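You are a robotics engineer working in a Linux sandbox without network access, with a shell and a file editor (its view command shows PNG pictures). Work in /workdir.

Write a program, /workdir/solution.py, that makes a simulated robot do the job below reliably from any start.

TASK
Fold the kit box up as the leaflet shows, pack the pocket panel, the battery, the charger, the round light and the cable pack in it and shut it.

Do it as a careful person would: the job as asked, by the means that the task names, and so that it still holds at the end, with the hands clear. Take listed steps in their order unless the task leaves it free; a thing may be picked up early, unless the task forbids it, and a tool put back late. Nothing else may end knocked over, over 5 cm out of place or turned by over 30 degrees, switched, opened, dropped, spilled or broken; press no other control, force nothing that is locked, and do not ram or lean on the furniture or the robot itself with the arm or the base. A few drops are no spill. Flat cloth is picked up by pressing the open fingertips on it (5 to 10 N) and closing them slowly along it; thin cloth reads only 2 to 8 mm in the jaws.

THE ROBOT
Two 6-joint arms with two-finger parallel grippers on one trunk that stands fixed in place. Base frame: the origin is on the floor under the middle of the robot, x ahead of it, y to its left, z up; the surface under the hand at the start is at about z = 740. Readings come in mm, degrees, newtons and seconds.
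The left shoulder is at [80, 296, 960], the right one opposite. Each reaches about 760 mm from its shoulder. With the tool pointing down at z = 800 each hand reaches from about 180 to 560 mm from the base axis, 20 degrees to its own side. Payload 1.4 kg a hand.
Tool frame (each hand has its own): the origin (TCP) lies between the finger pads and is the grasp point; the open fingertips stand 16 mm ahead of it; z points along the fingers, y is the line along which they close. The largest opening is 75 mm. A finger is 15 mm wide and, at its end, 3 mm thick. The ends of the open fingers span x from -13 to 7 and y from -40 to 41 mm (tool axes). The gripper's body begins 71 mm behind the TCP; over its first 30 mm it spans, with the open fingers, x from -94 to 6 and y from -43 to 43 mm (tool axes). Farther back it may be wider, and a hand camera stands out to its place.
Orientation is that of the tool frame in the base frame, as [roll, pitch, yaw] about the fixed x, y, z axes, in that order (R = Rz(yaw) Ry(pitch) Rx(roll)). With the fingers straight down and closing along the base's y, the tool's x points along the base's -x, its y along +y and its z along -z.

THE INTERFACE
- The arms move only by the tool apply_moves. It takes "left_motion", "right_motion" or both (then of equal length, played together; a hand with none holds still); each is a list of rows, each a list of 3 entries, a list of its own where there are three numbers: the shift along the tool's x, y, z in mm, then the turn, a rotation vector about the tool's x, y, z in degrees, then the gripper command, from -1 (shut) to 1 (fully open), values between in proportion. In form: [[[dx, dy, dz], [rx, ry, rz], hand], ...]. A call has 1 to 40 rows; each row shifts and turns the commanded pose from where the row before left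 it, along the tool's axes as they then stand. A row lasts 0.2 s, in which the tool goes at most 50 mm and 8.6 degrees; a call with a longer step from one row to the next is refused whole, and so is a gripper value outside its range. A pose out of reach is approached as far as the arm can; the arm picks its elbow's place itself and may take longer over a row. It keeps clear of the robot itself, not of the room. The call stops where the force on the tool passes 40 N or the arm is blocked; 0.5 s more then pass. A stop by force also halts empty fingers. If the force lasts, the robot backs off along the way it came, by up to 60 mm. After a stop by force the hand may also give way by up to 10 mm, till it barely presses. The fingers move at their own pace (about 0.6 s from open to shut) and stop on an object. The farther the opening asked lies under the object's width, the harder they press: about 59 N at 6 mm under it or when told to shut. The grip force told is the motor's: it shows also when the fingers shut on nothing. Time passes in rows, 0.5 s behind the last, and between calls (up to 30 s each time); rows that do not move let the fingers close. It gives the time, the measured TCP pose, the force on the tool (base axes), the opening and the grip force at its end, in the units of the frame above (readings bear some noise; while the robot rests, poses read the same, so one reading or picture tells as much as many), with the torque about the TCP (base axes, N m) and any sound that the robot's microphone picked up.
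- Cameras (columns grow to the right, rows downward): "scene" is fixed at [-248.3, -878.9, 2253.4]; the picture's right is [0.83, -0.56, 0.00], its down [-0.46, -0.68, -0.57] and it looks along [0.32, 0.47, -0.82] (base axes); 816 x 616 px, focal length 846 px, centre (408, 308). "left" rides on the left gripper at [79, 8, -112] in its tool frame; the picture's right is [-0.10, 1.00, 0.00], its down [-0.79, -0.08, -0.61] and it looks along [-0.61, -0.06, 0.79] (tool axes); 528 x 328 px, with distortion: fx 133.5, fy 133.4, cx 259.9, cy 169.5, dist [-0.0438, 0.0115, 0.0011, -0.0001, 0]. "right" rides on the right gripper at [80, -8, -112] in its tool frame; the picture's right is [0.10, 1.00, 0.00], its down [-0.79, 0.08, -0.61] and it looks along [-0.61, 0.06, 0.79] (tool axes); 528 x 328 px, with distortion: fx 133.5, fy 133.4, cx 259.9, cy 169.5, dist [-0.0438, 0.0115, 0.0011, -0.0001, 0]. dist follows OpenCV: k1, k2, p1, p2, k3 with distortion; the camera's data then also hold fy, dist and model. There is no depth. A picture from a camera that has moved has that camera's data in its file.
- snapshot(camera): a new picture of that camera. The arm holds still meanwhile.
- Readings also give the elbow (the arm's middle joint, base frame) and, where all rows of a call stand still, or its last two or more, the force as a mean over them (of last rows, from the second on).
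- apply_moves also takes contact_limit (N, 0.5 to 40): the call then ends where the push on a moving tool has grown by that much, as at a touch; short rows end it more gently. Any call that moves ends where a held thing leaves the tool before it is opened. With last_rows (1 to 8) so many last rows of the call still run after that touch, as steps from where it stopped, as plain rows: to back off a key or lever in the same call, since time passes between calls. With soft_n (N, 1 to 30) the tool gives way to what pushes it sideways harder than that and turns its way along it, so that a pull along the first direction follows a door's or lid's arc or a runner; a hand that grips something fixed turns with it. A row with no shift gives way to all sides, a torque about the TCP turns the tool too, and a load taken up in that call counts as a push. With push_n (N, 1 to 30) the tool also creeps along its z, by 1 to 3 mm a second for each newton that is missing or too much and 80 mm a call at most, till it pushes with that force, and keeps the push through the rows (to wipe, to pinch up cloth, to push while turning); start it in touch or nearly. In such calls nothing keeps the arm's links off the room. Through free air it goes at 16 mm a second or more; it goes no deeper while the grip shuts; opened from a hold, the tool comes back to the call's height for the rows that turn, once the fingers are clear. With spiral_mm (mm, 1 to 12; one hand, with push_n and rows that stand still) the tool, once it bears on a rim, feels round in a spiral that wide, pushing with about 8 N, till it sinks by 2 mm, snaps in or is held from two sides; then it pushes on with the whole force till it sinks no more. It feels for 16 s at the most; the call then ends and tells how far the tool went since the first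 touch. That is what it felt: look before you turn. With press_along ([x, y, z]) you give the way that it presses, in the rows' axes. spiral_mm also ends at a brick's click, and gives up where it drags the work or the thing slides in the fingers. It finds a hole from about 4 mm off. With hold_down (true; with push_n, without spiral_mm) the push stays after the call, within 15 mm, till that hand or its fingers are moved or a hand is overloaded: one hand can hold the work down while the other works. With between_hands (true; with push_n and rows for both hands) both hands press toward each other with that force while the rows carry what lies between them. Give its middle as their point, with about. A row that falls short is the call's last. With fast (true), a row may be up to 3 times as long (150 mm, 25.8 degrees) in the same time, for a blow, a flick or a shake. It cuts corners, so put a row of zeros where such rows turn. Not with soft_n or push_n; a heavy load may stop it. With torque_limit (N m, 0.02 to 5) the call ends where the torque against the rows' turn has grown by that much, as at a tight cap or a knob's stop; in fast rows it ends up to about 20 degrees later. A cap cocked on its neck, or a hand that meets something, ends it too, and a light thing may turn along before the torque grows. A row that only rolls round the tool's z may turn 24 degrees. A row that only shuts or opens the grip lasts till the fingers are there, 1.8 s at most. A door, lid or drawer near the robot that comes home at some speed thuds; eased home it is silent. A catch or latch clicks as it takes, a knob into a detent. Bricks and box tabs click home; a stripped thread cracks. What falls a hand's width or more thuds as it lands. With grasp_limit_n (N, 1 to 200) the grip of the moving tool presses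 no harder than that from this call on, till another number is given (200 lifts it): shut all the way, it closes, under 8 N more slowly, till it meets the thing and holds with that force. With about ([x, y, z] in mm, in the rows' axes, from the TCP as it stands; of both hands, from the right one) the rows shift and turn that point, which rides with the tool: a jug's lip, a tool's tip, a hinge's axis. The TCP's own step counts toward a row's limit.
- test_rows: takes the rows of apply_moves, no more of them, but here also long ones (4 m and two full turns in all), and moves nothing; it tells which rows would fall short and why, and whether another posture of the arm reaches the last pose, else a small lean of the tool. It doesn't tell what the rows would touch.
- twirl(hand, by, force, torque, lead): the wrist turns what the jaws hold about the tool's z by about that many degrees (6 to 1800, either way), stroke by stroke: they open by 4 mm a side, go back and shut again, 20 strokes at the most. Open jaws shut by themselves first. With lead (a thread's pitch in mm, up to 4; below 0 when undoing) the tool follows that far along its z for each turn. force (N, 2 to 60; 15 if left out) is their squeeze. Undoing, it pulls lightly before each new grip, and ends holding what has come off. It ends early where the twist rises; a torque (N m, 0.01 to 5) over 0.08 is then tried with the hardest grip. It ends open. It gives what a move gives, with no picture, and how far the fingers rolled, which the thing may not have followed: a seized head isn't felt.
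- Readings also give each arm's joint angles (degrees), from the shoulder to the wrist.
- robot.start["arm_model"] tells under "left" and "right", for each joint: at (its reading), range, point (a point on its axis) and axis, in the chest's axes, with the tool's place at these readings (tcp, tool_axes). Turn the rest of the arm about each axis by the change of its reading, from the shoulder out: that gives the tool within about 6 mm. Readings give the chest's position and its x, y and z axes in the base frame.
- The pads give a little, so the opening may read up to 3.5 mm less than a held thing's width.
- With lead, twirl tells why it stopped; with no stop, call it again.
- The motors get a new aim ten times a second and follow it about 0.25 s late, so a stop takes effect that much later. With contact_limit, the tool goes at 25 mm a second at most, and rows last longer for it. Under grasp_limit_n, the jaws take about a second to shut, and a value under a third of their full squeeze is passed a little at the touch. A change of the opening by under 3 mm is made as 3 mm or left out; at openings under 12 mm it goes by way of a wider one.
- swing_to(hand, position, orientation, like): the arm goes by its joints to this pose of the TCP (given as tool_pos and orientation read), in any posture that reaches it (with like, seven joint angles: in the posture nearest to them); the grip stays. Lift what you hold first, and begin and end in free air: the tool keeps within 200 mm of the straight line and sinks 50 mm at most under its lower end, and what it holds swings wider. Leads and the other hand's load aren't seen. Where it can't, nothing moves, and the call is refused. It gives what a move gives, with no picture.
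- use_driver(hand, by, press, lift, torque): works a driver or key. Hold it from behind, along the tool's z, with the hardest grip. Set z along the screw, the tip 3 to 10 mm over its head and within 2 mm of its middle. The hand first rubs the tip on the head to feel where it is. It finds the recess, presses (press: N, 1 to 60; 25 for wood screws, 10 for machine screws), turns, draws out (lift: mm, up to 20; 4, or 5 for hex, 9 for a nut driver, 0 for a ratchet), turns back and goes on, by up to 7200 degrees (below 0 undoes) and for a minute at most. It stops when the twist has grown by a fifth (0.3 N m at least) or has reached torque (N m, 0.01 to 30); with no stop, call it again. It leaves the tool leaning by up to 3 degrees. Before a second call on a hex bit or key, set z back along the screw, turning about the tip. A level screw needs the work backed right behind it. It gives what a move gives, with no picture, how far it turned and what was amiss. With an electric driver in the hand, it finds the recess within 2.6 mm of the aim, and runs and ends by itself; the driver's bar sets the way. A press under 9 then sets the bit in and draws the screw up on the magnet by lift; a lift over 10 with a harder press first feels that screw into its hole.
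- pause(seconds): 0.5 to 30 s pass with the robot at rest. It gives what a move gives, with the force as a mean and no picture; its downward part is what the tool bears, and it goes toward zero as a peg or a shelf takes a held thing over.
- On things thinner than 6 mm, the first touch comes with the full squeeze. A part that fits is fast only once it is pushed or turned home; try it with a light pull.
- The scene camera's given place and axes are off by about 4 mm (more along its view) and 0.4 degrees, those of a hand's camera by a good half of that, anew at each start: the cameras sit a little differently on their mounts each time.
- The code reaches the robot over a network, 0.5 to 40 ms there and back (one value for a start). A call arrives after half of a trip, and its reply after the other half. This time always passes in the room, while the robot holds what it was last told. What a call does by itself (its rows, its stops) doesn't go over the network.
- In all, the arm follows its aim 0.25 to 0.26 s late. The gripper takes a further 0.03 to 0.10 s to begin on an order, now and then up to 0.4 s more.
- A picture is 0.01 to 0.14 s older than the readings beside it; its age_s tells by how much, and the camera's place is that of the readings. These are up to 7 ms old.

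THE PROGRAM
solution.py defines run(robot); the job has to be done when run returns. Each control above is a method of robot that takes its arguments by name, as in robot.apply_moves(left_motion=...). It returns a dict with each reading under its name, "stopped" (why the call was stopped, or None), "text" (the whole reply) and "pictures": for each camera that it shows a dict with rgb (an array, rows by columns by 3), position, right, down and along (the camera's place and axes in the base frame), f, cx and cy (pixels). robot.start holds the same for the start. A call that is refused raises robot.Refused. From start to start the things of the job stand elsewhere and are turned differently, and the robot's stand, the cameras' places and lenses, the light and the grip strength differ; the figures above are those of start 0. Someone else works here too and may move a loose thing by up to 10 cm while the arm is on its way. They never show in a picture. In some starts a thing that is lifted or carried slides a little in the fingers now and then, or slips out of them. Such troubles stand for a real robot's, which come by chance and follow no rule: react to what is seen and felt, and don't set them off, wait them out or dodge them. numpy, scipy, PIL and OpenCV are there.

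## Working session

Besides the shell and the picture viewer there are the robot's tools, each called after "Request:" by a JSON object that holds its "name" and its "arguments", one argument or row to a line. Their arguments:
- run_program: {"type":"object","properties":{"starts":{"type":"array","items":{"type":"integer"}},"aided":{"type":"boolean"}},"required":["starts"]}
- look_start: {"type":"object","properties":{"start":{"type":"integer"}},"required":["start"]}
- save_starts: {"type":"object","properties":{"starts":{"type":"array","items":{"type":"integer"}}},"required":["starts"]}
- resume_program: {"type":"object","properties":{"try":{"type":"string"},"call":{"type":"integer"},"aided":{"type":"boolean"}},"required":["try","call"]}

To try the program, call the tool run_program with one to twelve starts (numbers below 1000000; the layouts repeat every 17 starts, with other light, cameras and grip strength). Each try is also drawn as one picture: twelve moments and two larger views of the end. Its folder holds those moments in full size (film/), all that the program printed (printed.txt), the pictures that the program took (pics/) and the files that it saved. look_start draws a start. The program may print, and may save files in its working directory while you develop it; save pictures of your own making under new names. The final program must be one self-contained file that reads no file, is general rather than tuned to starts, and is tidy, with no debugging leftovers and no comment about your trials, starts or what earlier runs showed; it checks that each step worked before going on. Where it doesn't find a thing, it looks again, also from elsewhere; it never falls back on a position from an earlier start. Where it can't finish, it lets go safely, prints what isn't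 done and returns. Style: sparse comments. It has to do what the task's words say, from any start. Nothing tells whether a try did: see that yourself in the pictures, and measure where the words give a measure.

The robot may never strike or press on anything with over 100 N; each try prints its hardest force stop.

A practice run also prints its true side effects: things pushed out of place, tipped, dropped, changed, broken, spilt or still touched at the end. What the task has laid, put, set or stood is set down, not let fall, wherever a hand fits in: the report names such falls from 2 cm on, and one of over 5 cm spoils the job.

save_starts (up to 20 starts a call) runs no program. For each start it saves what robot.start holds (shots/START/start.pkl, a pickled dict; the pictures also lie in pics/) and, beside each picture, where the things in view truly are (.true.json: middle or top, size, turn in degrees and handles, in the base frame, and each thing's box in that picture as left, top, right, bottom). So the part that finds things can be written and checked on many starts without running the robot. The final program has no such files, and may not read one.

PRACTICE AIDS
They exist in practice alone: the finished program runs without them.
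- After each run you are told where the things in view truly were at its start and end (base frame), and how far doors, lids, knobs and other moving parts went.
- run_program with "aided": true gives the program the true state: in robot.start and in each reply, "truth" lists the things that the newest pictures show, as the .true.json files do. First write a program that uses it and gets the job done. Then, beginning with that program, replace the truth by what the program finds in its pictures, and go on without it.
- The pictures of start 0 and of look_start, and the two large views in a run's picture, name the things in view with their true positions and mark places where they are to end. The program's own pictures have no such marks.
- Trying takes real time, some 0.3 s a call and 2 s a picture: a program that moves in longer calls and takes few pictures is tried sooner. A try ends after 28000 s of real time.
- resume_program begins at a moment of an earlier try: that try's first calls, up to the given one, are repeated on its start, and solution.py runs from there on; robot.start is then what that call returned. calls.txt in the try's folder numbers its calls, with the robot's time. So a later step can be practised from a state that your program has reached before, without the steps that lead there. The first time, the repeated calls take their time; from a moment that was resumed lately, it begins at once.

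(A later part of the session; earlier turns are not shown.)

```bash
cd /workdir && wc -l src/*.py && cat mk.py && cat src/kin.py src/box.py
```

```text
   30 src/base0.py
   92 src/box.py
  159 src/ctl.py
   51 src/dev.py
  265 src/est.py
  219 src/fold.py
  174 src/job.py
  137 src/kin.py
   33 src/logr.py
  155 src/pack.py
  147 src/plan.py
  146 src/see.py
   78 src/top.py
  224 src/ways.py
 1910 total
import sys,pickle,glob,os
# mk.py exp.py [run mark]
st=None
if len(sys.argv)>2:
    f=glob.glob(f'runs/{sys.argv[2]}*/marks.pkl')[0]
    n,st=pickle.load(open(f,'rb'))[sys.argv[3]];print('resume',os.path.dirname(f),'at call',n)
parts=[f for f in ['kin','box','est','see','ctl','plan','ways','job','fold','pack','top','logr','dev'] if os.path.exists(f'src/{f}.py')]
s=''.join(open(f'src/{f}.py').read() for f in parts)+f'\nSTATE={st!r}\n'+open(sys.argv[1]).read()
compile(s,'solution.py','exec');open('solution.py','w').write(s)
from copy import copy, deepcopy
from functools import partial
from itertools import islice, product

import cv2
import numpy as np
from scipy.interpolate import interp1d
from scipy.spatial import cKDTree
from scipy.spatial.transform import Rotation

HANDS = ('left', 'right')
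SIDE = {'left': 1, 'right': -1}
OTHER = {'left': 'right', 'right': 'left'}
TABLE = 740.0
DOWN = np.diag([-1.0, 1.0, -1.0])
EX, EY, EZ = np.eye(3)


def rot(v):
    return cv2.Rodrigues(np.radians(np.asarray(v, float)))[0]


def rotvec(R):
    return Rotation.from_matrix(R).as_rotvec(degrees=True)


def about(axis, angle):
    angle, i, j = np.radians(angle), (axis + 1) % 3, (axis + 2) % 3
    R = np.zeros(np.shape(angle) + (3, 3))
    R[..., axis, axis] = 1
    R[..., i, i] = R[..., j, j] = np.cos(angle)
    R[..., j, i] = np.sin(angle)
    R[..., i, j] = -R[..., j, i]
    return R


rx, ry, rz = (partial(about, axis) for axis in range(3))


def frame(R=None, p=(0, 0, 0)):
    R = np.eye(3) if R is None else R
    T = np.zeros(np.broadcast_shapes(R.shape[:-2], np.shape(p)[:-1]) + (4, 4))
    T[..., :3, :3], T[..., :3, 3], T[..., 3, 3] = R, p, 1
    return T


def inv(T):
    return frame(T[:3, :3].T, -T[:3, :3].T @ T[:3, 3])


def apply(T, p):
    return np.asarray(p, float) @ T[:3, :3].T + T[:3, 3]


def unit(v):
    return np.asarray(v, float) / np.linalg.norm(v)


def wrap(a):
    return (a + 180) % 360 - 180


def sind(a):
    return np.sin(np.radians(a))


def cosd(a):
    return np.cos(np.radians(a))


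def atan2d(y, x):
    return np.degrees(np.arctan2(y, x))


# Joints: base yaw, shoulder, elbow, wrist pitch, wrist yaw, roll; the same signs for both arms.
Q_LOW = np.array([-140, -88, 2, -88, -88, -118.0])
Q_HIGH = np.array([140, 118, 152, 88, 88, 118.0])
WRIST_TO_TCP = np.array([44, 0, 166.3])


def chain(hand, q):
    """Tool pose, and a point and an axis for each joint."""
    q = np.moveaxis(q, -1, 0)
    R1 = rz(q[0])
    p1 = R1[..., 2] * 960 + (60, 300 * SIDE[hand], 0)
    p2 = p1 + R1[..., 0] * 20
    p3 = p2 + (R1 @ ry(q[1]))[..., 2] * 264
    p4 = p3 + R1 @ ry(q[1] + q[2] - 90) @ (245, 0, 60)
    R4 = R1 @ ry(q[1] + q[2] + q[3] - 180)
    p5 = p4 - R4[..., 2] * 74
    R5 = R4 @ rx(q[4])
    R = R5 @ rz(q[5]) @ DOWN
    points = np.stack([p1, p2, p3, p4, p5, p5], -2)
    axes = np.stack([R1[..., 2], R1[..., 1], R1[..., 1], R1[..., 1], R4[..., 0], R5[..., 2]], -2)
    return frame(R, p5 + R @ WRIST_TO_TCP), points, axes


def fk(hand, q):
    return chain(hand, q)[0]


def ik(hand, T):
    """Joints for a tool pose; beyond the arm's reach the elbow is given as over-stretched."""
    R = T[..., :3, :3]
    x, y, z = np.moveaxis(T[..., :3, 3] - R @ WRIST_TO_TCP - (60, 300 * SIDE[hand], 960), -1, 0)
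    yaw = atan2d(y, x)
    M = rz(-yaw) @ R @ DOWN
    pitch = atan2d(M[..., 0, 2], M[..., 2, 2])
    side = -np.degrees(np.arcsin(np.clip(M[..., 1, 2], -1, 1)))
    roll = atan2d(M[..., 1, 0], M[..., 1, 1])
    r, z = np.hypot(x, y) - 20 + 74 * sind(pitch), z + 74 * cosd(pitch)
    d, a, b = np.hypot(r, z), 264.0, np.hypot(245, 60)
    bend = np.degrees(np.arccos(np.clip((d * d - a * a - b * b) / (2 * a * b), -1, 1)))
    shoulder = atan2d(r, z) - atan2d(b * sind(bend), a + b * cosd(bend))
    elbow = bend + atan2d(60, 245) - np.maximum(d - a - b, 0) / 2
    return np.stack([yaw, shoulder, elbow, pitch + 180 - shoulder - elbow, side, roll], -1)


def slack(q):
    """The margin in degrees to the nearest limit of a joint or of the reach."""
    bend = q[..., 2] - 13.8
    stretch = np.where(bend > 0, 258 * (1 - cosd(bend / 2)), bend) - 1.5
    return np.minimum(np.minimum(q - Q_LOW, Q_HIGH - q).min(-1), stretch)


def read_pose(reply, hand):
    R = Rotation.from_euler('xyz', reply[hand + '_orientation'], degrees=True).as_matrix()
    return frame(R, reply[hand + '_tool_pos'])


def between(A, B, t):
    R = A[:3, :3] @ rot(rotvec(A[:3, :3].T @ B[:3, :3]) * t)
    return frame(R, A[:3, 3] * (1 - t) + B[:3, 3] * t)


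def gap(A, B):
    return np.linalg.norm(A[:3, 3] - B[:3, 3]), np.linalg.norm(rotvec(A[:3, :3].T @ B[:3, :3]))


# The blank, in its own frame: x across, y toward the front wall, z up from the table.
CARD = 3.0


def both_halves(half):
    return half + [(-x, y) for x, y in half[::-1]]


def blank_panels():
    """name: (parent, point on the crease, axis of folding, outline)."""
    panels = {
        'base': (None, None, None, both_halves([(101.5, -91.5), (101.5, 91.5)])),
        'front': ('base', (0, 91.5), EX, both_halves([(102.8, 91.5), (102.8, 144.5)])),
        'top': ('front', (0, 144.5), EX, both_halves([(99, 144.5), (98.8, 151.5)])),
        'inner': ('top', (0, 151.5), EX, both_halves(
            [(98.8, 151.5), (96.2, 203), (73.5, 203), (73, 206), (40, 206), (39.5, 203)])),
        'back': ('base', (0, -91.5), -EX, both_halves([(101.5, -144.5), (101.5, -91.5)])),
        'lid': ('back', (0, -144.5), -EX, both_halves([(97, -317.7), (97, -144.5)])),
        'flap': ('lid', (0, -317.7), -EX, both_halves([(80.4, -363.2), (92.8, -317.7)])),
    }
    for s, tag in ((1, '+'), (-1, '-')):
        def put(name, parent, point, axis, outline):
            panels[name + tag] = (parent, (s * point[0], point[1]), axis, [(s * x, y) for x, y in outline])
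        put('side', 'base', (101.5, 0), -s * EY, [(101.5, -88.3), (154.6, -88.3), (154.6, 88.3), (101.5, 88.3)])
        for e, name in ((1, 'fear'), (-1, 'bear')):
            ear = [(105.5, 88.3), (152.8, 88.3), (152.8, 129), (142.7, 148.5), (105.5, 148.5)]
            put(name, 'side' + tag, (128, e * 88.3), e * EX, [(x, e * y) for x, y in ear])
        put('wing', 'lid', (97, -230), -s * EY, [(97, -311.5), (142.4, -294.4), (142.4, -201), (130, -176.3),
                                                 (113.8, -157.6), (97, -151)])
    for name, (parent, point, axis, outline) in panels.items():
        outline = np.array(outline, float)
        if cv2.contourArea(outline.astype('f4'), True) < 0:
            outline = outline[::-1]
        panels[name] = (parent, point and np.array([*point, CARD / 2]), axis, outline)
    return panels


PANELS = blank_panels()
NAMES = list(PANELS)
CREASES = NAMES[1:]


def panel_poses(angles):
    poses = {'base': np.eye(4)}
    for name, angle in zip(CREASES, angles):
        parent, point, axis, _ = PANELS[name]
        R = rot(axis * angle)
        poses[name] = poses[parent] @ frame(R, point - R @ point)
    return poses


def outline_samples(step=4.0):
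    points, normals, owner = [], [], []
    for k, name in enumerate(NAMES):
        outline = PANELS[name][3]
        for a, b in zip(outline, np.roll(outline, -1, 0)):
            length = np.linalg.norm(b - a)
            d = (b - a) / length
            if length > 12:
                for t in np.linspace(4, length - 4, int((length - 8) / step) + 1):
                    points.append([*(a + d * t), 0])
                    normals.append([d[1], -d[0], 0])
                    owner.append(k)
    return np.array(points), np.array(normals), np.array(owner)


EDGE_POINTS, EDGE_NORMALS, EDGE_OWNER = outline_samples()
RIMS = {name: np.insert(np.vstack(np.linspace(outline, np.roll(outline, -1, 0), 10, False, axis=1)), 2, CARD / 2, 1)
        for name, (*_, outline) in PANELS.items()}


def inside(outline, p):
    a, b = outline, np.roll(outline, -1, 0)
    x, y = p[:, :1], p[:, 1:2]
    crossing = (a[:, 1] > y) != (b[:, 1] > y)
    at = a[:, 0] + (y - a[:, 1]) * (b[:, 0] - a[:, 0]) / (b[:, 1] - a[:, 1] + 1e-9)
    return (crossing & (x < at)).sum(1) % 2 == 1


def cast(poses, rays):
    """For rays from the origin of the poses' frame: the first panel that each meets (-1: none), and how far."""
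    which, far = np.full(len(rays), -1), np.full(len(rays), np.inf)
    for k, T in enumerate(poses):
        origin, d = inv(T)[:3, 3], rays @ T[:3, :3]
        for z in (0, CARD):
            t = (z - origin[2]) / (d[:, 2] + 1e-12)
            hit = (t > 0) & (t < far)
            hit[hit] = inside(PANELS[NAMES[k]][3], origin + d[hit] * t[hit, None])
            which[hit], far[hit] = k, t[hit]
    return which, far
```

```bash
cd /workdir && cat src/ctl.py src/plan.py
```

```text
class Failed(Exception):
    pass


# Degrees that a joint yields for one N m: in its motor, and unread behind it.
GIVE = np.degrees(1 / np.array([300, 350, 300, 13, 13, 10.0]))
FLEX = np.array([0.03, 0.03, 0.05, 0.35, 0.8, 0.8])
TIP = np.array([0, 0, 16.0])


class Station:
    """Where a point of the tool stands, how the tool is turned and opened, and the force that the point exerts."""

    def __init__(self, place, R, opening, force=(0, 0, 0), point=TIP):
        self.place, self.R, self.opening, self.force, self.point = (
            np.asarray(v, float) for v in (place, R, opening, force, point))

    def pose(self):
        return frame(self.R, self.place - (self.R @ self.point[..., None])[..., 0])

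    def but(self, **changes):
        return Station(**{**vars(self), **changes})

    def within(self, T):
        return self.but(place=apply(T, self.place), R=T[:3, :3] @ self.R, force=self.force @ T[:3, :3].T)

    def raised(self, by):
        return self.but(place=self.place + by * EZ, force=0 * self.force)

    def toward(self, goal, t):
        mixed = {key: value + (vars(goal)[key] - value) * t for key, value in vars(self).items()}
        return Station(**mixed).but(R=self.R @ rot(rotvec(self.R.T @ goal.R) * t))


def stack(stations):
    return Station(**{key: [vars(s)[key] for s in stations] for key in vars(stations[0])})


def postures(world, hand, station):
    """The joints as they stand at a station, and as they must be commanded for its force."""
    q = world.joints_for(hand, station.pose())
    T, points, axes = chain(hand, q)
    at = T[..., :3, 3] + (T[..., :3, :3] @ station.point[..., None])[..., 0]
    torques = (np.cross(at[..., None, :] - points, station.force[..., None, :]) * axes).sum(-1) / 1000
    return q, q + torques * (GIVE + FLEX)


class Arms:
    """Moves the tools to true poses, by way of the world's picture of the arms' errors."""

    def __init__(self, robot, world):
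        self.robot, self.world, self.reply = robot, world, robot.start
        self.command = {h: read_pose(self.reply, h) for h in HANDS}
        self.opening = {h: min(75.0, self.width(h)) for h in HANDS}
        self.settled = {h: 1 for h in HANDS}
        self.station = {h: None for h in HANDS}
        self.heard = ''

    def joints(self, hand):
        q = ik(hand, read_pose(self.reply, hand))
        return q - FLEX / GIVE * (self.commanded(hand) - q)

    def commanded(self, hand):
        return ik(hand, self.command[hand])

    def pose(self, hand):
        return self.world.tool(hand, self.joints(hand))

    def aim(self, hand):
        if self.station[hand]:
            return self.station[hand]
        T = self.world.tool(hand, self.commanded(hand))
        return Station(apply(T, TIP), T[:3, :3], self.opening[hand])

    def miss(self, hand):
        """How far the working point stands from its station."""
        aim = self.aim(hand)
        return apply(self.pose(hand), aim.point) - aim.place

    def force(self, hand):
        return np.array(self.reply[hand + '_ft_force'])

    def width(self, hand):
        return self.reply[hand + '_grip_width']

    def lost_grip(self):
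        return 'left the tool' in (self.reply.get('stopped') or '')

    def picture(self, camera):
        data = self.robot.snapshot(camera=camera)['pictures'][camera]
        return Picture(camera, data, self.joints(camera) if camera in HANDS else None)

    def wait(self, seconds):
        self.reply = self.robot.pause(seconds=seconds)
        self.heard += self.reply.get('heard') or ''

    def play(self, tracks, free=False, **options):
        """tracks: for each hand, a commanded pose and an opening for each row. True if all rows ran."""
        count = len(next(iter(tracks.values())))
        size = int(np.ceil(count / np.ceil(count / 40)))
        for first in range(0, count, size):
            motions = {}
            for hand, track in tracks.items():
                rows = motions[hand + '_motion'] = []
                for T, opening in track[first:first + size]:
                    D, grip = inv(self.command[hand]) @ T, float(np.clip(opening / 37.5 - 1, -1, 1))
                    rows.append([D[:3, 3].tolist(), rotvec(D[:3, :3]).tolist(), grip])
                    self.command[hand], self.opening[hand] = T, float(opening)
                self.station[hand] = None
            self.reply = self.robot.apply_moves(**motions, **options)
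            self.heard += self.reply.get('heard') or ''
            self.robot.log[-1][2]['cmd'] = dict(self.command)  # DEV
            short = [h for h in HANDS if any(key.startswith(h + ' hand out of reach') for key in self.reply)]
            if short or self.reply['stopped']:
                print('!!', self.robot.n, self.reply['stopped'], [v for k, v in self.reply.items() if 'out of reach' in k])  # DEV
                for hand in tracks if self.reply['stopped'] else short:
                    self.command[hand], self.settled[hand] = read_pose(self.reply, hand), 1
                return False
        for hand in tracks if free else ():
            self.settled[hand] = min(self.settled[hand] + 1, 8)
            self.command[hand] = between(self.command[hand], read_pose(self.reply, hand), 1 / self.settled[hand])
        return True

    def move(self, paths, step=12.0, **options):
        """paths: for each hand, as many stations to pass on straight lines."""
        rows = {h: [self.aim(h)] for h in paths}
        for goals in zip(*paths.values()):
            starts, count = [rows[h][-1] for h in paths], 1
            for start, goal in zip(starts, goals):
                shift, turn = gap(start.pose(), goal.pose())
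                change = np.linalg.norm(goal.force - start.force)
                count = max(count, np.ceil(shift / step), np.ceil(max(turn / 8, shift / 40) + change / 5))
            for hand, start, goal in zip(paths, starts, goals):
                rows[hand] += [start.toward(goal, t / count) for t in np.arange(1, count + 1)]
        tracks = {}
        for hand in paths:
            stations = stack(rows[hand][1:])
            q = postures(self.world, hand, stations)[1]
            if slack(q).min() < -1:
                print('reach', hand, q[slack(q).argmin()], stations.place[slack(q).argmin()])  # DEV
                raise Failed(f'the {hand} hand does not reach')
            tracks[hand] = list(zip(fk(hand, q), stations.opening))
        done = self.play(tracks, **options)
        if done:
            self.station.update({h: paths[h][-1] for h in paths})
        return done

    def swing(self, routes, openings, step=50.0, turn=15.0):
        """Through free air, along these finely spaced joint angles."""
        shifts = [np.linalg.norm(np.diff(fk(h, q)[:, :3, 3], axis=0), axis=1) / step for h, q in routes.items()]
        turns = [np.linalg.norm(np.diff(q, axis=0), axis=1) / turn for q in routes.values()]
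        clock = np.r_[0, np.cumsum(np.max(shifts + turns, 0) + 1e-6)]
        count = int(clock[-1] + 3)
        speed = np.minimum(np.minimum(np.arange(count), np.arange(count)[::-1]) + 1, 3)
        times = np.cumsum(speed) / speed.sum() * clock[-1]
        tracks = {h: [(T, openings[h]) for T in fk(h, interp1d(clock, q, axis=0)(times))] for h, q in routes.items()}
        return self.play(tracks, free=True, fast=True)


def hand_balls():
    """x, y, z, radius, and the finger that the ball rides on."""
    balls = [(-46, 0, -115, 34, 0), (-44, 0, -166, 43, 0), (84, 0, -118, 24, 0), (45, 0, -120, 15, 0),
             (12, 0, -118, 15, 0)]
    for s in (-1, 1):
        balls += [(0, s, 11, 6, s), (-4, 3 * s, -5, 10, s), (-12, 5 * s, -28, 17, s), (-12, 13 * s, -55, 17, s),
                  (-45, 12 * s, -52, 18, s), (-78, 12 * s, -62, 17, s), (-16, 26 * s, -82, 22, 0),
                  (-74, 26 * s, -82, 22, 0)]
    return np.array(balls, float)


HAND_BALLS = hand_balls()
RADII = np.r_[HAND_BALLS[:, 3], 42, 45, 38, 38, 38, 38, 45, 43, 43, 43, 43, 48]
REST = {h: np.array([SIDE[h] * 25, 10, 100, 70, 0, 0.0]) for h in HANDS}
ROUTE_STEPS = 32


def told_body(hand, q, opening):
    """Centres of the balls that cover a hand and its arm, as the robot takes them to be."""
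    T, points, axes = chain(hand, q)
    local = HAND_BALLS[:, :3] + np.multiply.outer(opening, np.outer(HAND_BALLS[:, 4], EY / 2))
    gripper = local @ np.swapaxes(T[..., :3, :3], -1, -2) + T[..., None, :3, 3]
    motor = points[..., 4:5, :] + 68 * axes[..., 4:5, :]
    forearm = np.linspace(points[..., 3, :], points[..., 2, :], 5, endpoint=False, axis=-2)
    upper_arm = np.linspace(points[..., 2, :], points[..., 1, :], 6, axis=-2)
    return np.concatenate([gripper, motor, forearm, upper_arm], -2)


def body(world, hand, q, opening):
    beyond, foot = world.arm_errors(hand, q)
    return apply(foot, told_body(hand, q + beyond, opening))


def room_between(a, b):
    squares = (a * a).sum(-1)[..., None] + (b * b).sum(-1)[..., None, :] - 2 * a @ np.swapaxes(b, -1, -2)
    return (np.sqrt(abs(squares)) - RADII[:, None] - RADII).min((-1, -2))


def room_to_trunk(balls):
    plate = np.linalg.norm(np.maximum(abs(balls - (0, 0, 826)) - (162, 433, 31), 0), axis=-1)
    shoulders = np.linalg.norm(abs(balls) - np.clip(balls, (60, 300, 860), (60, 300, 960)), axis=-1) - 63
    return (np.minimum(plate, shoulders) - RADII)[..., :-4].min(-1)


def room_around(balls, points):
    """The gap from a body to these points, to the table and to the robot's trunk."""
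    table = np.where(RADII > 12, balls[..., 2] - TABLE + 6, np.inf)
    things = cKDTree(points).query(balls, distance_upper_bound=90)[0] if len(points) else np.inf
    return np.minimum((np.minimum(table, things) - RADII).min(-1), room_to_trunk(balls))


def shortfall(value, wanted):
    """A cost that reaches 10 where nothing is left of the wanted margin."""
    return 10 * np.square(np.maximum(1 - value / wanted, 0))


def panel_samples(step=10.0):
    samples = {}
    for name, (_, _, _, outline) in PANELS.items():
        low, high = outline.min(0) + 0.5, outline.max(0) - 0.5
        grid = np.meshgrid(*[np.linspace(a, b, int((b - a) / step) + 2) for a, b in zip(low, high)], [CARD / 2])
        grid = np.stack(grid, -1).reshape(-1, 3)
        samples[name] = grid[inside(outline, grid)]
    return samples


PANEL_SAMPLES = panel_samples()


def card_points(world, without=(), **folds):
    """Points on the card that stands up, with some folds at other angles than now."""
    poses = panel_poses([folds.get(name, world.fold(name)) for name in CREASES])
    points = np.vstack([apply(poses[name], PANEL_SAMPLES[name]) for name in NAMES if name not in without])
    return apply(world.box(), points[points[:, 2] > 9])


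def leanings(tilts, roll_step=45, heading_step=30):
    """Tool orientations that lean to all sides by these angles and are rolled all round, and their tilts."""
    leans = [(tilt, heading) for tilt in tilts for heading in (range(0, 360, heading_step) if tilt else (0,))]
    pairs = [(rot(rz(heading) @ EY * tilt) @ rz(roll) @ DOWN, tilt)
             for tilt, heading in leans for roll in range(0, 360, roll_step)]
    return tuple(np.array(column) for column in zip(*pairs))


def hardship(world, hand, stations, points, spare=0):
    """The cost of standing at each station for want of reach or room, and the body there."""
    q, command = postures(world, hand, stations)
    balls = body(world, hand, q, stations.opening)
    margin = np.minimum(slack(q), slack(command))
    margin = np.minimum(margin, room_to_trunk(told_body(hand, command, stations.opening)) - 4)
    room = room_around(balls, points) + spare
    return shortfall(margin, 12) + shortfall(room, 12) + 50 * (margin < 1) + 20 * (room < 3), balls


def detours(hand, a, b):
    """Corners of joint paths from a to b: straight, lifted, and by way of places all over the table."""
    def lifted(q, by):
        higher = ik(hand, frame(None, np.outer(np.linspace(0, by, 4), EZ)) @ fk(hand, q))
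        return higher[max(np.flatnonzero(slack(higher) > 3), default=0)]

    yaw, reach, height = np.mgrid[-75:76:15, 250:501:80, 90:291:100].reshape(3, -1)
    places = rz(yaw)[..., 0] * reach[:, None] + np.outer(TABLE + height, EZ) + (60, 300 * SIDE[hand], 0)
    vias = ik(hand, frame(rz(yaw) @ ry((height - 70) / 7) @ DOWN, places))
    vias = np.vstack([vias[slack(vias) > 3], REST[hand]])
    vias[:, 5] = (a[5] + b[5]) / 2
    ends = [(lifted(a, by), lifted(b, by)) for by in (0, 80)]
    return [(a, c, *via, d, b) for c, d in ends for via in [[], *vias[:, None]]]


def route_options(world, hand, start, goal, opening, points, load):
    """The best few paths of one arm, each with the arm's body along it, its cost and its length."""
    paths, lengths = [], []
    for corners in detours(hand, start, goal):
        way = np.r_[0, np.cumsum(abs(np.diff(corners, axis=0) * (2, 2, 2, 1, 1, 1)).max(1) + 1e-3)]
        paths.append(interp1d(way, corners, axis=0)(np.linspace(0, way[-1], ROUTE_STEPS)))
        lengths.append(way[-1] / 300)
    q, length = np.array(paths), np.array(lengths)
    balls = body(world, hand, q, opening)
    room, cost = room_around(balls, points), 0
    if load is not None:
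        T = world.tool(hand, q)
        carried = load @ np.swapaxes(T[..., :3, :3], -1, -2) + T[..., None, :3, 3]
        height = carried[..., 2].min(-1) - TABLE
        room = np.min([room, height, cKDTree(points).query(carried)[0].min(-1) - 5], 0)
        cost = height.max(1) / 150
    cost += shortfall(room, 25).mean(1) * length * 3 + shortfall(room, 10).max(1)
    order = np.argsort(cost + length)
    if cost[order[0]] > 6: print('route', hand, load is not None, room[order[0]].argmin(), round(room[order[0]].min()), fk(hand, q[order[0], room[order[0]].argmin()])[:3, 3].round())  # DEV
    aside = order[np.argsort(-SIDE[hand] * balls[order, ROUTE_STEPS // 2, 0, 1] / 100 + (cost + length)[order])]
    return [(q[i], balls[i], cost[i], length[i]) for i in {*order[:3], *aside[:2]}]


def find_routes(world, starts, goals, openings, points, loads):
    """Joint paths for both arms that keep clear of the points and of each other."""
    options = [route_options(world, h, starts[h], goals.get(h, starts[h]), openings[h], points, loads.get(h)) for h in HANDS]
    steps = np.arange(ROUTE_STEPS)
    early, late = np.r_[steps, 0 * steps + steps[-1]], np.r_[0 * steps, steps]
    plans = []
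    for (qa, a, cost_a, length_a), (qb, b, cost_b, length_b) in product(*options):
        for i, j in ((steps, steps), (early, late), (late, early)):
            length = max(length_a, length_b) + min(length_a, length_b) * (0.3 if i is j else 1)
            plans.append((cost_a + cost_b + length + shortfall(room_between(a[i], b[j]).min(), 35), qa[i], qb[j]))
    cost, *routes = min(plans, key=lambda plan: plan[0])
    if cost > 6: print('route cost', round(cost, 1))  # DEV
    return {h: q for h, q in zip(HANDS, routes) if h in goals or np.ptp(q, axis=0).max() > 1}
```

```bash
cd /workdir && cat src/ways.py src/job.py
```

```text
def grid(xs, ys):
    return np.array([(x, y, CARD + 1) for x in xs for y in ys], float)


BASE_SPOTS = grid((-60, -30, 0, 30, 60), (-60, -30, 0, 30, 60))
LID_SPOTS = grid((-60, -30, 0, 30, 60), (-275, -250, -225, -200))
# Folded card springs back by more than a third: how far each panel is bent over, and for how many seconds.
OVERFOLD = {'side': (148, 9), 'fear': (150, 3), 'bear': (160, 8), 'wing': (158, 8), 'flap': (112, 6)}


def set_after(angle):
    return 0.63 * (angle - 12)


class Lift:
    """One way to raise a panel that lies on the table: places on its outer face, and a finger that pushes there."""
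    TILT, SEAT, YIELD = 7, 10, 18
    held = ()

    def __init__(self, name, along, flip, lean=0):
        parent, point, self.axis, outline = PANELS[name]
        self.name, self.flip, self.cost = name, flip, abs(lean) / 4
        self.out = np.cross(EZ, self.axis)
        self.hinge = point + along * abs(self.axis)
        reach = (outline - point[:2]) @ self.out[:2]
        self.length = 111.5 if name == 'front' else reach.max()
        self.width = np.ptp(outline[reach < 0.1] @ self.axis[:2])
        self.R = rot(-self.TILT * self.axis) @ rot(lean * self.out) @ np.array([-flip * self.axis, flip * self.out, -EZ]).T
        self.floor = 0.0
        self.spots = BASE_SPOTS if parent == 'base' else LID_SPOTS
        self.spot_costs = np.square((self.spots - self.hinge) @ self.axis / 50)
        self.moving = [name] + [other for other in CREASES if PANELS[other][0] == name]
        self.tag = f'{self.hinge[:2]} flip {self.flip} lean {lean}'  # DEV

    def place(self, angle, radius):
        return self.hinge + rot(self.axis * angle) @ (radius * self.out - CARD / 2 * EZ) + self.floor * EZ

    def torque(self, bend):
        """N mm with which the crease resists at so many degrees past its set."""
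        return self.width * np.clip(bend / self.YIELD, 0, 1) * 1.62

    def finger(self, angle, beyond=0.0, inward=0.0, onward=0.0, overlap=0.0, opening=75):
        """The outer finger's inner face, so far beyond the panel's edge."""
        force = rot(self.axis * angle) @ (onward * EZ - inward * self.out)
        point = TIP + (0, self.flip * opening / 2, -overlap)
        return Station(self.place(angle, self.length + beyond), self.R, opening, force, point)

    def above(self, height):
        return self.finger(0, 3 + height * np.tan(np.radians(self.TILT))).raised(height)

    def pry(self, angle, inward):
        return self.finger(angle, 0, inward, min(self.torque(angle) / self.length, 5.5))

    def bend(self, angle):
        """The panel's edge rides on the finger's face, and later the finger's tip on the panel's face."""
        overlap, opening = np.interp(angle, (self.SEAT, 70), (5.5, 12)), np.interp(angle, (45, 80), (75, 30))
        torque = self.torque(angle - self.SEAT) * np.interp(angle, (60, 130), (1, 0.85))
        if self.name.startswith('side'):
            torque += np.interp(angle, (136, 148), (0, 280))  # its ears meet the blank
        if angle + self.TILT >= 90:
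            return self.finger(angle, -overlap, 0, torque / (self.length - overlap), 0, opening)
        return self.finger(angle, 0, np.interp(angle, (30, 80), (6.5, 0)), torque / self.length, overlap, opening)

    def sketch(self):
        return [self.above(25), self.above(0), self.pry(0, 9), self.bend(22), self.bend(45),
                self.bend(90), *self.ending()]

    def ending(self):
        return [self.bend(OVERFOLD[self.name[:4]][0])]

    def swept(self):
        return [{self.name: angle} for angle in (60, 90, 115, OVERFOLD[self.name[:4]][0])]


class Roll(Lift):
    """Raises the front wall, and with the inner finger rolls the inner wall down behind it."""
    SEAT, YIELD = 3.2, 30

    def __init__(self, *way):
        super().__init__(*way)
        self.moving = ['front', 'top', 'inner', 'fear+', 'fear-']

    def place(self, angle, radius):
        return super().place(angle, radius - np.interp(angle, (10, 30), (0, 3.5)))

    def shove(self, angle, force):
        return self.finger(angle, -13, 0, force, 0, 60).but(point=TIP - EY * self.flip * 33)

    def roll(self, angle, force=7.0, squeeze=0.0):
        top = min(0.55 * angle, angle / 4 + 45)
        inner = panel_poses([{'front': 90, 'top': top, 'inner': angle - top}.get(name, 0) for name in CREASES])['inner']
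        place = apply(inner, (self.hinge[0], 190, 0))
        opening = max(93 - place[1] + np.interp(angle, (90, 115), (12, 0)) - squeeze, 0) if angle >= 90 else 60
        R = rx(np.interp(angle, (0, 60, 110, 150), (0, 14, 14, 7))) @ self.R
        edge = opening / 2 + np.interp(angle, (60, 100), (3, 0))
        return Station(place, R, opening, inner[:3, 2] * force, TIP - EY * self.flip * edge)

    def clasp(self, height, opening, lift=0.0):
        """The outer finger against the front wall."""
        return Station((self.hinge[0], 93, height + self.floor), rx(self.TILT) @ self.R, opening, lift * EZ,
                       TIP + EY * self.flip * opening / 2)

    def pinch(self, height, down=0.0):
        return self.clasp(height, 10, -down).but(opening=0)

    def astride(self, height):
        return self.clasp(height, 10).but(opening=34)

    def ending(self):
        return [self.roll(30), self.roll(90), self.roll(130), self.clasp(8, 28)]

    def swept(self):
        return [dict(front=90, top=angle, inner=angle) for angle in (30, 45, 60)]


class Rear(Lift):
    """Raises the back wall and the lid together, by the lid's far end."""
    TILT, SEAT, YIELD = 30, 2.2, 45

    def __init__(self, *way):
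        super().__init__(*way)
        self.length = 227.7
        self.moving = ['back', 'lid', 'flap', 'wing+', 'wing-']

    def place(self, angle, radius):
        return super().place(angle, radius - 1.8e-3 * angle ** 2)

    def pry(self, angle, inward):
        return super().pry(angle, inward * np.interp(angle, (2, 12), (1, 0.5)))

    def bend(self, angle):
        inward, overlap = np.interp(angle, (20, 50), (3.5, 0)), np.interp(angle, (self.SEAT, 50), (5.5, 20))
        return self.finger(angle, 0, inward, self.torque(angle) / self.length, overlap)

    def sketch(self):
        return [self.above(45), self.above(0), self.pry(0, 9), *map(self.bend, (22, 45, 70, 100))]

    def swept(self):
        return [dict(back=62, lid=52)]


class Shut:
    """One way to push the lid over with the shut fingertips, near its crease."""
    name, moving, RADIUS = 'lid', ['back', 'lid', 'flap', 'wing+', 'wing-'], 40
    held = ['front', 'top', 'inner', 'fear+', 'fear-']
    spots = np.array([(x, 89, 56.5) for x in (-60, -30, 0, 30, 60)])

    def __init__(self, world, along, flip, lean):
        self.back, self.lid, self.along, self.cost = world.fold('back'), world.fold('lid'), along, abs(lean) / 10
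        self.R = ry(lean) @ rz(90 + 90 * flip) @ DOWN
        self.spot_costs = np.square((self.spots[:, 0] - along) / 40)
        self.tag = f'{along} flip {flip} lean {lean}'  # DEV

    def push(self, back, lid, force=0.0, gap=0.0, drag=0.0):
        T = panel_poses([{'back': back, 'lid': lid}.get(name, 0) for name in CREASES])['lid']
        R = rx(np.interp(back + lid, (45, 100, 170), (75, 40, 10))) @ self.R
        return Station(apply(T, (self.along, -144.5 - self.RADIUS, -2 - gap)), R, 0, T[:3, :3] @ (0, -drag, force))

    def sketch(self):
        return [self.push(self.back, self.lid, gap=20), self.push(70, self.lid, 3), self.push(90, 40, 4), self.push(90, 90, 8)]

    def swept(self):
        return [dict(back=90, lid=lid) for lid in (30, 45)]


class Tuck:
    """One way to push the lid's flap in behind the front wall with the shut fingertips."""

    def __init__(self, along, flip, lean):
        self.along, self.R, self.cost = along, rx(-55) @ ry(lean) @ rz(90 + 90 * flip) @ DOWN, abs(lean) / 10 + abs(along) / 30

    def push(self, back, lid, flap, force=0.0, gap=0.0):
        T = panel_poses([{'back': back, 'lid': lid, 'flap': flap}.get(name, 0) for name in CREASES])['flap']
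        return Station(apply(T, (self.along, -340, -2 - gap)), self.R, 0, force * rx(-back - lid) @ EY)

    def press(self, height, force=0.0):
        return Station((self.along, 62, 57 + height), rx(25) @ self.R, 0, -force * EZ)

    def sketch(self):
        return [self.push(90, 66, 60, gap=45), self.push(88, 68, 113, 5), self.push(88, 79, 113, 5), self.press(45), self.press(0, 5)]


class Sweep:
    """One way to push a standing ear round with the shut fingertips."""
    spots, spot_costs, held, RADIUS = BASE_SPOTS, 0 * BASE_SPOTS[:, 0], (), 38

    def __init__(self, world, name, R, tilt):
        self.world, self.name, self.R, self.last = world, name, R, OVERFOLD[name[:4]][0]
        self.sx, self.sy = np.sign(PANELS[name][1][:2])
        self.moving, self.cost = [name, PANELS[name][0]], tilt / 10
        self.tag = f'tilt {tilt} x {R[:, 0]}'  # DEV

    def push(self, angle, force=0.0, gap=0.0):
        turn = self.sx * self.sy * angle
        out, onward, R = rz(turn) @ EY * self.sy, -rz(turn) @ EX * self.sx, self.R @ rz(-turn / 2)
        thickness = np.hypot(*(onward @ R)[:2] * (10, 6)) + CARD / 2
        place = (self.sx * 101.5, self.sy * 88.3, 50) + out * self.RADIUS - onward * (thickness + gap)
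        return Station(place, R, 0, force * onward, (-3, 0, 2))

    def beside(self):
        start = self.push(self.world.fold(self.name), gap=12)
        return start.but(place=start.place + EX * self.sx * 50 * cosd(self.world.fold(self.moving[1])))

    def sketch(self):
        return [self.beside().raised(35), self.beside(), *[self.push(a, 2) for a in np.linspace(30, self.last, 4)]]

    def swept(self):
        return [{self.name: angle} for angle in (60, 90, 120, 150)]


def ways_to_fold(world, name):
    flips, leans = (-1, 1), (0, -12, 12)
    if name == 'front':
        return [Roll(name, *way) for way in product((-15, 0, 15), flips)]
    if name == 'back':
        return [Rear(name, *way) for way in product((-30, 0, 30), flips, (0, -12, 12, -24, 24))]
    if name == 'lid':
        return [Shut(world, *way) for way in product((-30, 0, 30), flips, (0, -15, 15, -30, 30))]
    if 'ear' in name:
        return [Sweep(world, name, *way) for way in zip(*leanings((0, 20), 45, 60))]
    alongs = {'side': (-70, -35, 0, 35, 70), 'flap': (-50, -25, 0, 25, 50), 'wing': (-48, -18, 12)}[name[:4]]
    return [Lift(name, *way) for way in product(alongs, flips, leans)]


HOLD_FORCE = 24.0
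HOLD_TURNS, HOLD_TILTS = leanings((0, 15, 30, 42))
# Joints of the left arm for looking around; the right arm's are mirrored.
VIEWS = [(-25, 10, 100, 70, 0, 0), (-25, 5, 125, 30, 0, 0), (-20, 15, 115, 45, 15, -50), (5, 10, 110, 60, -20, -70),
         (0, 10, 110, 55, 15, 60), (25, 10, 100, 55, 0, 0)]
ASIDE = (72, 0, 100, 70, 0, -80)


def mirrored(q):
    return {'left': np.array(q, float), 'right': np.multiply(q, (-1.0, 1, 1, 1, -1, -1))}


def item_points(name):
    corners = item_outline(name)
    rim = np.vstack(np.linspace(corners, np.roll(corners, 1, 0), 32 // len(corners), False))
    return np.vstack([rim * scale + EZ * ITEMS[name][2] * level for scale, level in ((1, 0.1), (1, 1), (0.5, 1))])


class Worker:
    """Keeps track of what is on the table; one hand works on the box while the other holds it down."""

    def __init__(self, robot):
        self.world = World()
        self.arms = Arms(robot, self.world)
        self.leaflet, self.items, self.table_colours = np.zeros((0, 3)), {}, {}
        self.table_top = self.table_edge = self.hand = self.hold = None

    def things(self):
        return np.vstack([self.leaflet] + [apply(T, item_points(name)) for name, T in self.items.items()])

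    def obstacles(self, without=(), **folds):
        return np.vstack([self.things(), card_points(self.world, without, **folds)])

    def travel(self, goals, load=None):
        """Take the hands through free air to stations or joint angles. load: points that ride with the working hand."""
        arms = self.arms
        stations = {h: goal for h, goal in goals.items() if isinstance(goal, Station)}
        ends = {**goals, **{h: self.world.joints_for(h, s.pose()) for h, s in stations.items()}}
        openings = {**arms.opening, **{h: s.opening for h, s in stations.items()}}
        if min(slack(q) for q in ends.values()) < -1:
            raise Failed('a place is out of reach')
        widths = {**openings, **({} if load is None else {self.hand: arms.width(self.hand)})}
        routes = find_routes(self.world, {h: arms.commanded(h) for h in HANDS}, ends, widths, self.obstacles(), {self.hand: load})
        if not arms.swing(routes, openings, 50 if load is None else 30):
            raise Failed('an arm was held up on its way')

    def move(self, paths, step=12.0, **options):
        if not self.arms.move(paths, step, **options):
            raise Failed('a hand was held up')

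    def look_around(self):
        pictures = []
        for view in VIEWS:
            self.travel(mirrored(view))
            pictures += map(self.arms.picture, HANDS)
        self.travel(mirrored(ASIDE))
        return [self.arms.picture('scene')] + pictures

    def survey(self):
        for _ in range(3):
            pictures = self.look_around()
            world = calibrate(pictures)
            if not world:
                continue
            self.table_colours = {c: table_colour(world, [p for p in pictures if p.camera == c]) for c in (*HANDS, 'scene')}
            self.table_top, leaflet = find_surroundings(world, pictures, self.table_colours)
            if leaflet is not None:
                self.world = self.arms.world = world
                self.leaflet, self.table_edge = leaflet, MAP[self.table_top][:, 0].min()
                return self.find_items(pictures, ITEMS)
        raise Failed('the flat box or the leaflet is not to be seen')

    def find_items(self, pictures, names):
        for name in names:
            pose = find_item(self.world, pictures, self.table_colours, name, self.table_top)
            if pose is not None:
                self.items[name] = pose

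    def look(self, unsure=(), cameras=HANDS):
        """Bring the box's pose and folds up to date. Gives how far the box lies from where it was thought to."""
        before, pictures = self.world.box(), list(map(self.arms.picture, cameras))
        self.world.regain(pictures, unsure)
        counts = [self.world.absorb(pic) for pic in pictures]
        self.note('look', counts, est=True)  # DEV
        shift, turn = gap(before, self.world.box())
        return shift + 3 * turn

    def choose(self, name):
        """The cost of the best plan for a fold, its hand and way, and a station that holds the box down meanwhile."""
        ways = ways_to_fold(self.world, name)
        box, spots = self.world.box(), ways[0].spots
        stations = stack([stack(way.sketch()) for way in ways]).within(box)
        holds = Station(spots[:, None, None] + np.outer((0, 70), EZ), HOLD_TURNS[:, None], 0,
                        np.outer((-HOLD_FORCE, 0), EZ)).within(box)
        unborne = 50 * (holds.place[..., 0, 0] < self.table_edge + 15) * (name != 'lid')
        standing, best = self.obstacles(ways[0].moving), (np.inf,)
        swept = np.unique(np.vstack([self.obstacles(ways[0].held, **folds) for folds in [{}] + ways[0].swept()]), axis=0)
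        for hand in HANDS:
            costs, balls = hardship(self.world, hand, stations, standing)
            costs = costs.max(1) + [way.cost for way in ways]
            if costs.min() > min(best[0], 50):
                continue
            held, hold_balls = hardship(self.world, OTHER[hand], holds, swept)
            held = held.max(-1) + np.square(HOLD_TILTS / 40) + unborne
            for i in np.argsort(costs)[:10]:
                least = costs[i] + held + ways[i].spot_costs[:, None]
                for spot, turn in zip(*np.unravel_index(np.argsort(least, None)[:1500], least.shape)):
                    if least[spot, turn] > best[0] - 0.2:
                        break
                    total = least[spot, turn] + 2 * shortfall(room_between(hold_balls[spot, turn, :, None], balls[i]).min(), 45)
                    if total < best[0]:
                        best = total, hand, ways[i], Station(spots[spot], HOLD_TURNS[turn], 0)
                        ways[i].more = np.array([costs[i], held[spot, turn], HOLD_TILTS[turn], *spots[spot, :2]])  # DEV
        return best

    def prepare(self, plan):
        """Bring one hand to the start of its way and hold the box down with the other."""
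        cost, self.hand, way, hold = plan
        print('PLAN', way.name, self.hand, way.tag, 'cost', round(cost, 1), way.more)  # DEV
        holder, box = OTHER[self.hand], self.world.box()
        self.travel({self.hand: way.sketch()[0].within(box), holder: hold.raised(70).within(box)})
        if self.look() > 15:
            raise Failed('the box has moved')
        hold = hold.within(self.world.box())
        self.move({holder: [hold.raised(12), hold.raised(4), hold, hold.but(force=-8 * EZ)]}, step=25)
        self.hold = hold.but(place=hold.place + self.arms.miss(holder))
        self.note('hold', self.arms.miss(holder))  # DEV
        if abs(self.arms.miss(holder)[2]) > 9:
            raise Failed('the holding hand does not bear on the card')
        return way

    def work(self, *stations, step=8.0, hold_force=HOLD_FORCE, **options):
        """Pass stations given in the box's frame. Gives how far off the last one the tool ends."""
        box = self.world.box()
        paths = {self.hand: [s.within(box) for s in stations]}
        if self.hold:
            paths[OTHER[self.hand]] = [self.hold.but(force=(*-0.8 * s.force[:2], -hold_force)) for s in paths[self.hand]]
        for _ in range(5):
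            if self.arms.move(paths, step, **options):
                return self.arms.miss(self.hand) @ box[:3, :3]
            if not self.arms.lost_grip():
                break
            # Card that gives way between the fingers reads as a lost grip.
            paths = {hand: path[-1:] for hand, path in paths.items()}
        raise Failed('a hand was held up')

    def withdraw(self, height=75):
        """Ease off and lift both hands clear of the walls."""
        paths = {}
        for hand in HANDS:
            aim = self.arms.aim(hand)
            rise = max(TABLE + height - aim.place[2], 0)
            while rise > 0 and slack(self.world.joints_for(hand, aim.raised(rise).pose())) < 0:
                rise = max(rise - 5, 0)
            paths[hand] = [aim.raised(0), aim.raised(rise / 8), aim.raised(rise)]
        self.hold = None
        self.world.loosen(3, 1)
        self.move(paths, step=25)

    def let_go(self):
        """After a mishap: stop pressing where the hands now stand, loosen their grip and lift them."""
        for _ in range(3):
            paths = {}
            for hand in HANDS:
                T, width = self.arms.pose(hand), self.arms.width(hand)
                grips = width > self.arms.opening[hand] + 1
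                paths[hand] = [Station(apply(T, TIP), T[:3, :3], min(width + 20 * grips, 75))] * 3
            try:
                self.move(paths, grasp_limit_n=200)
                return self.withdraw(85)
            except Failed:
                self.arms.wait(0.5)
```

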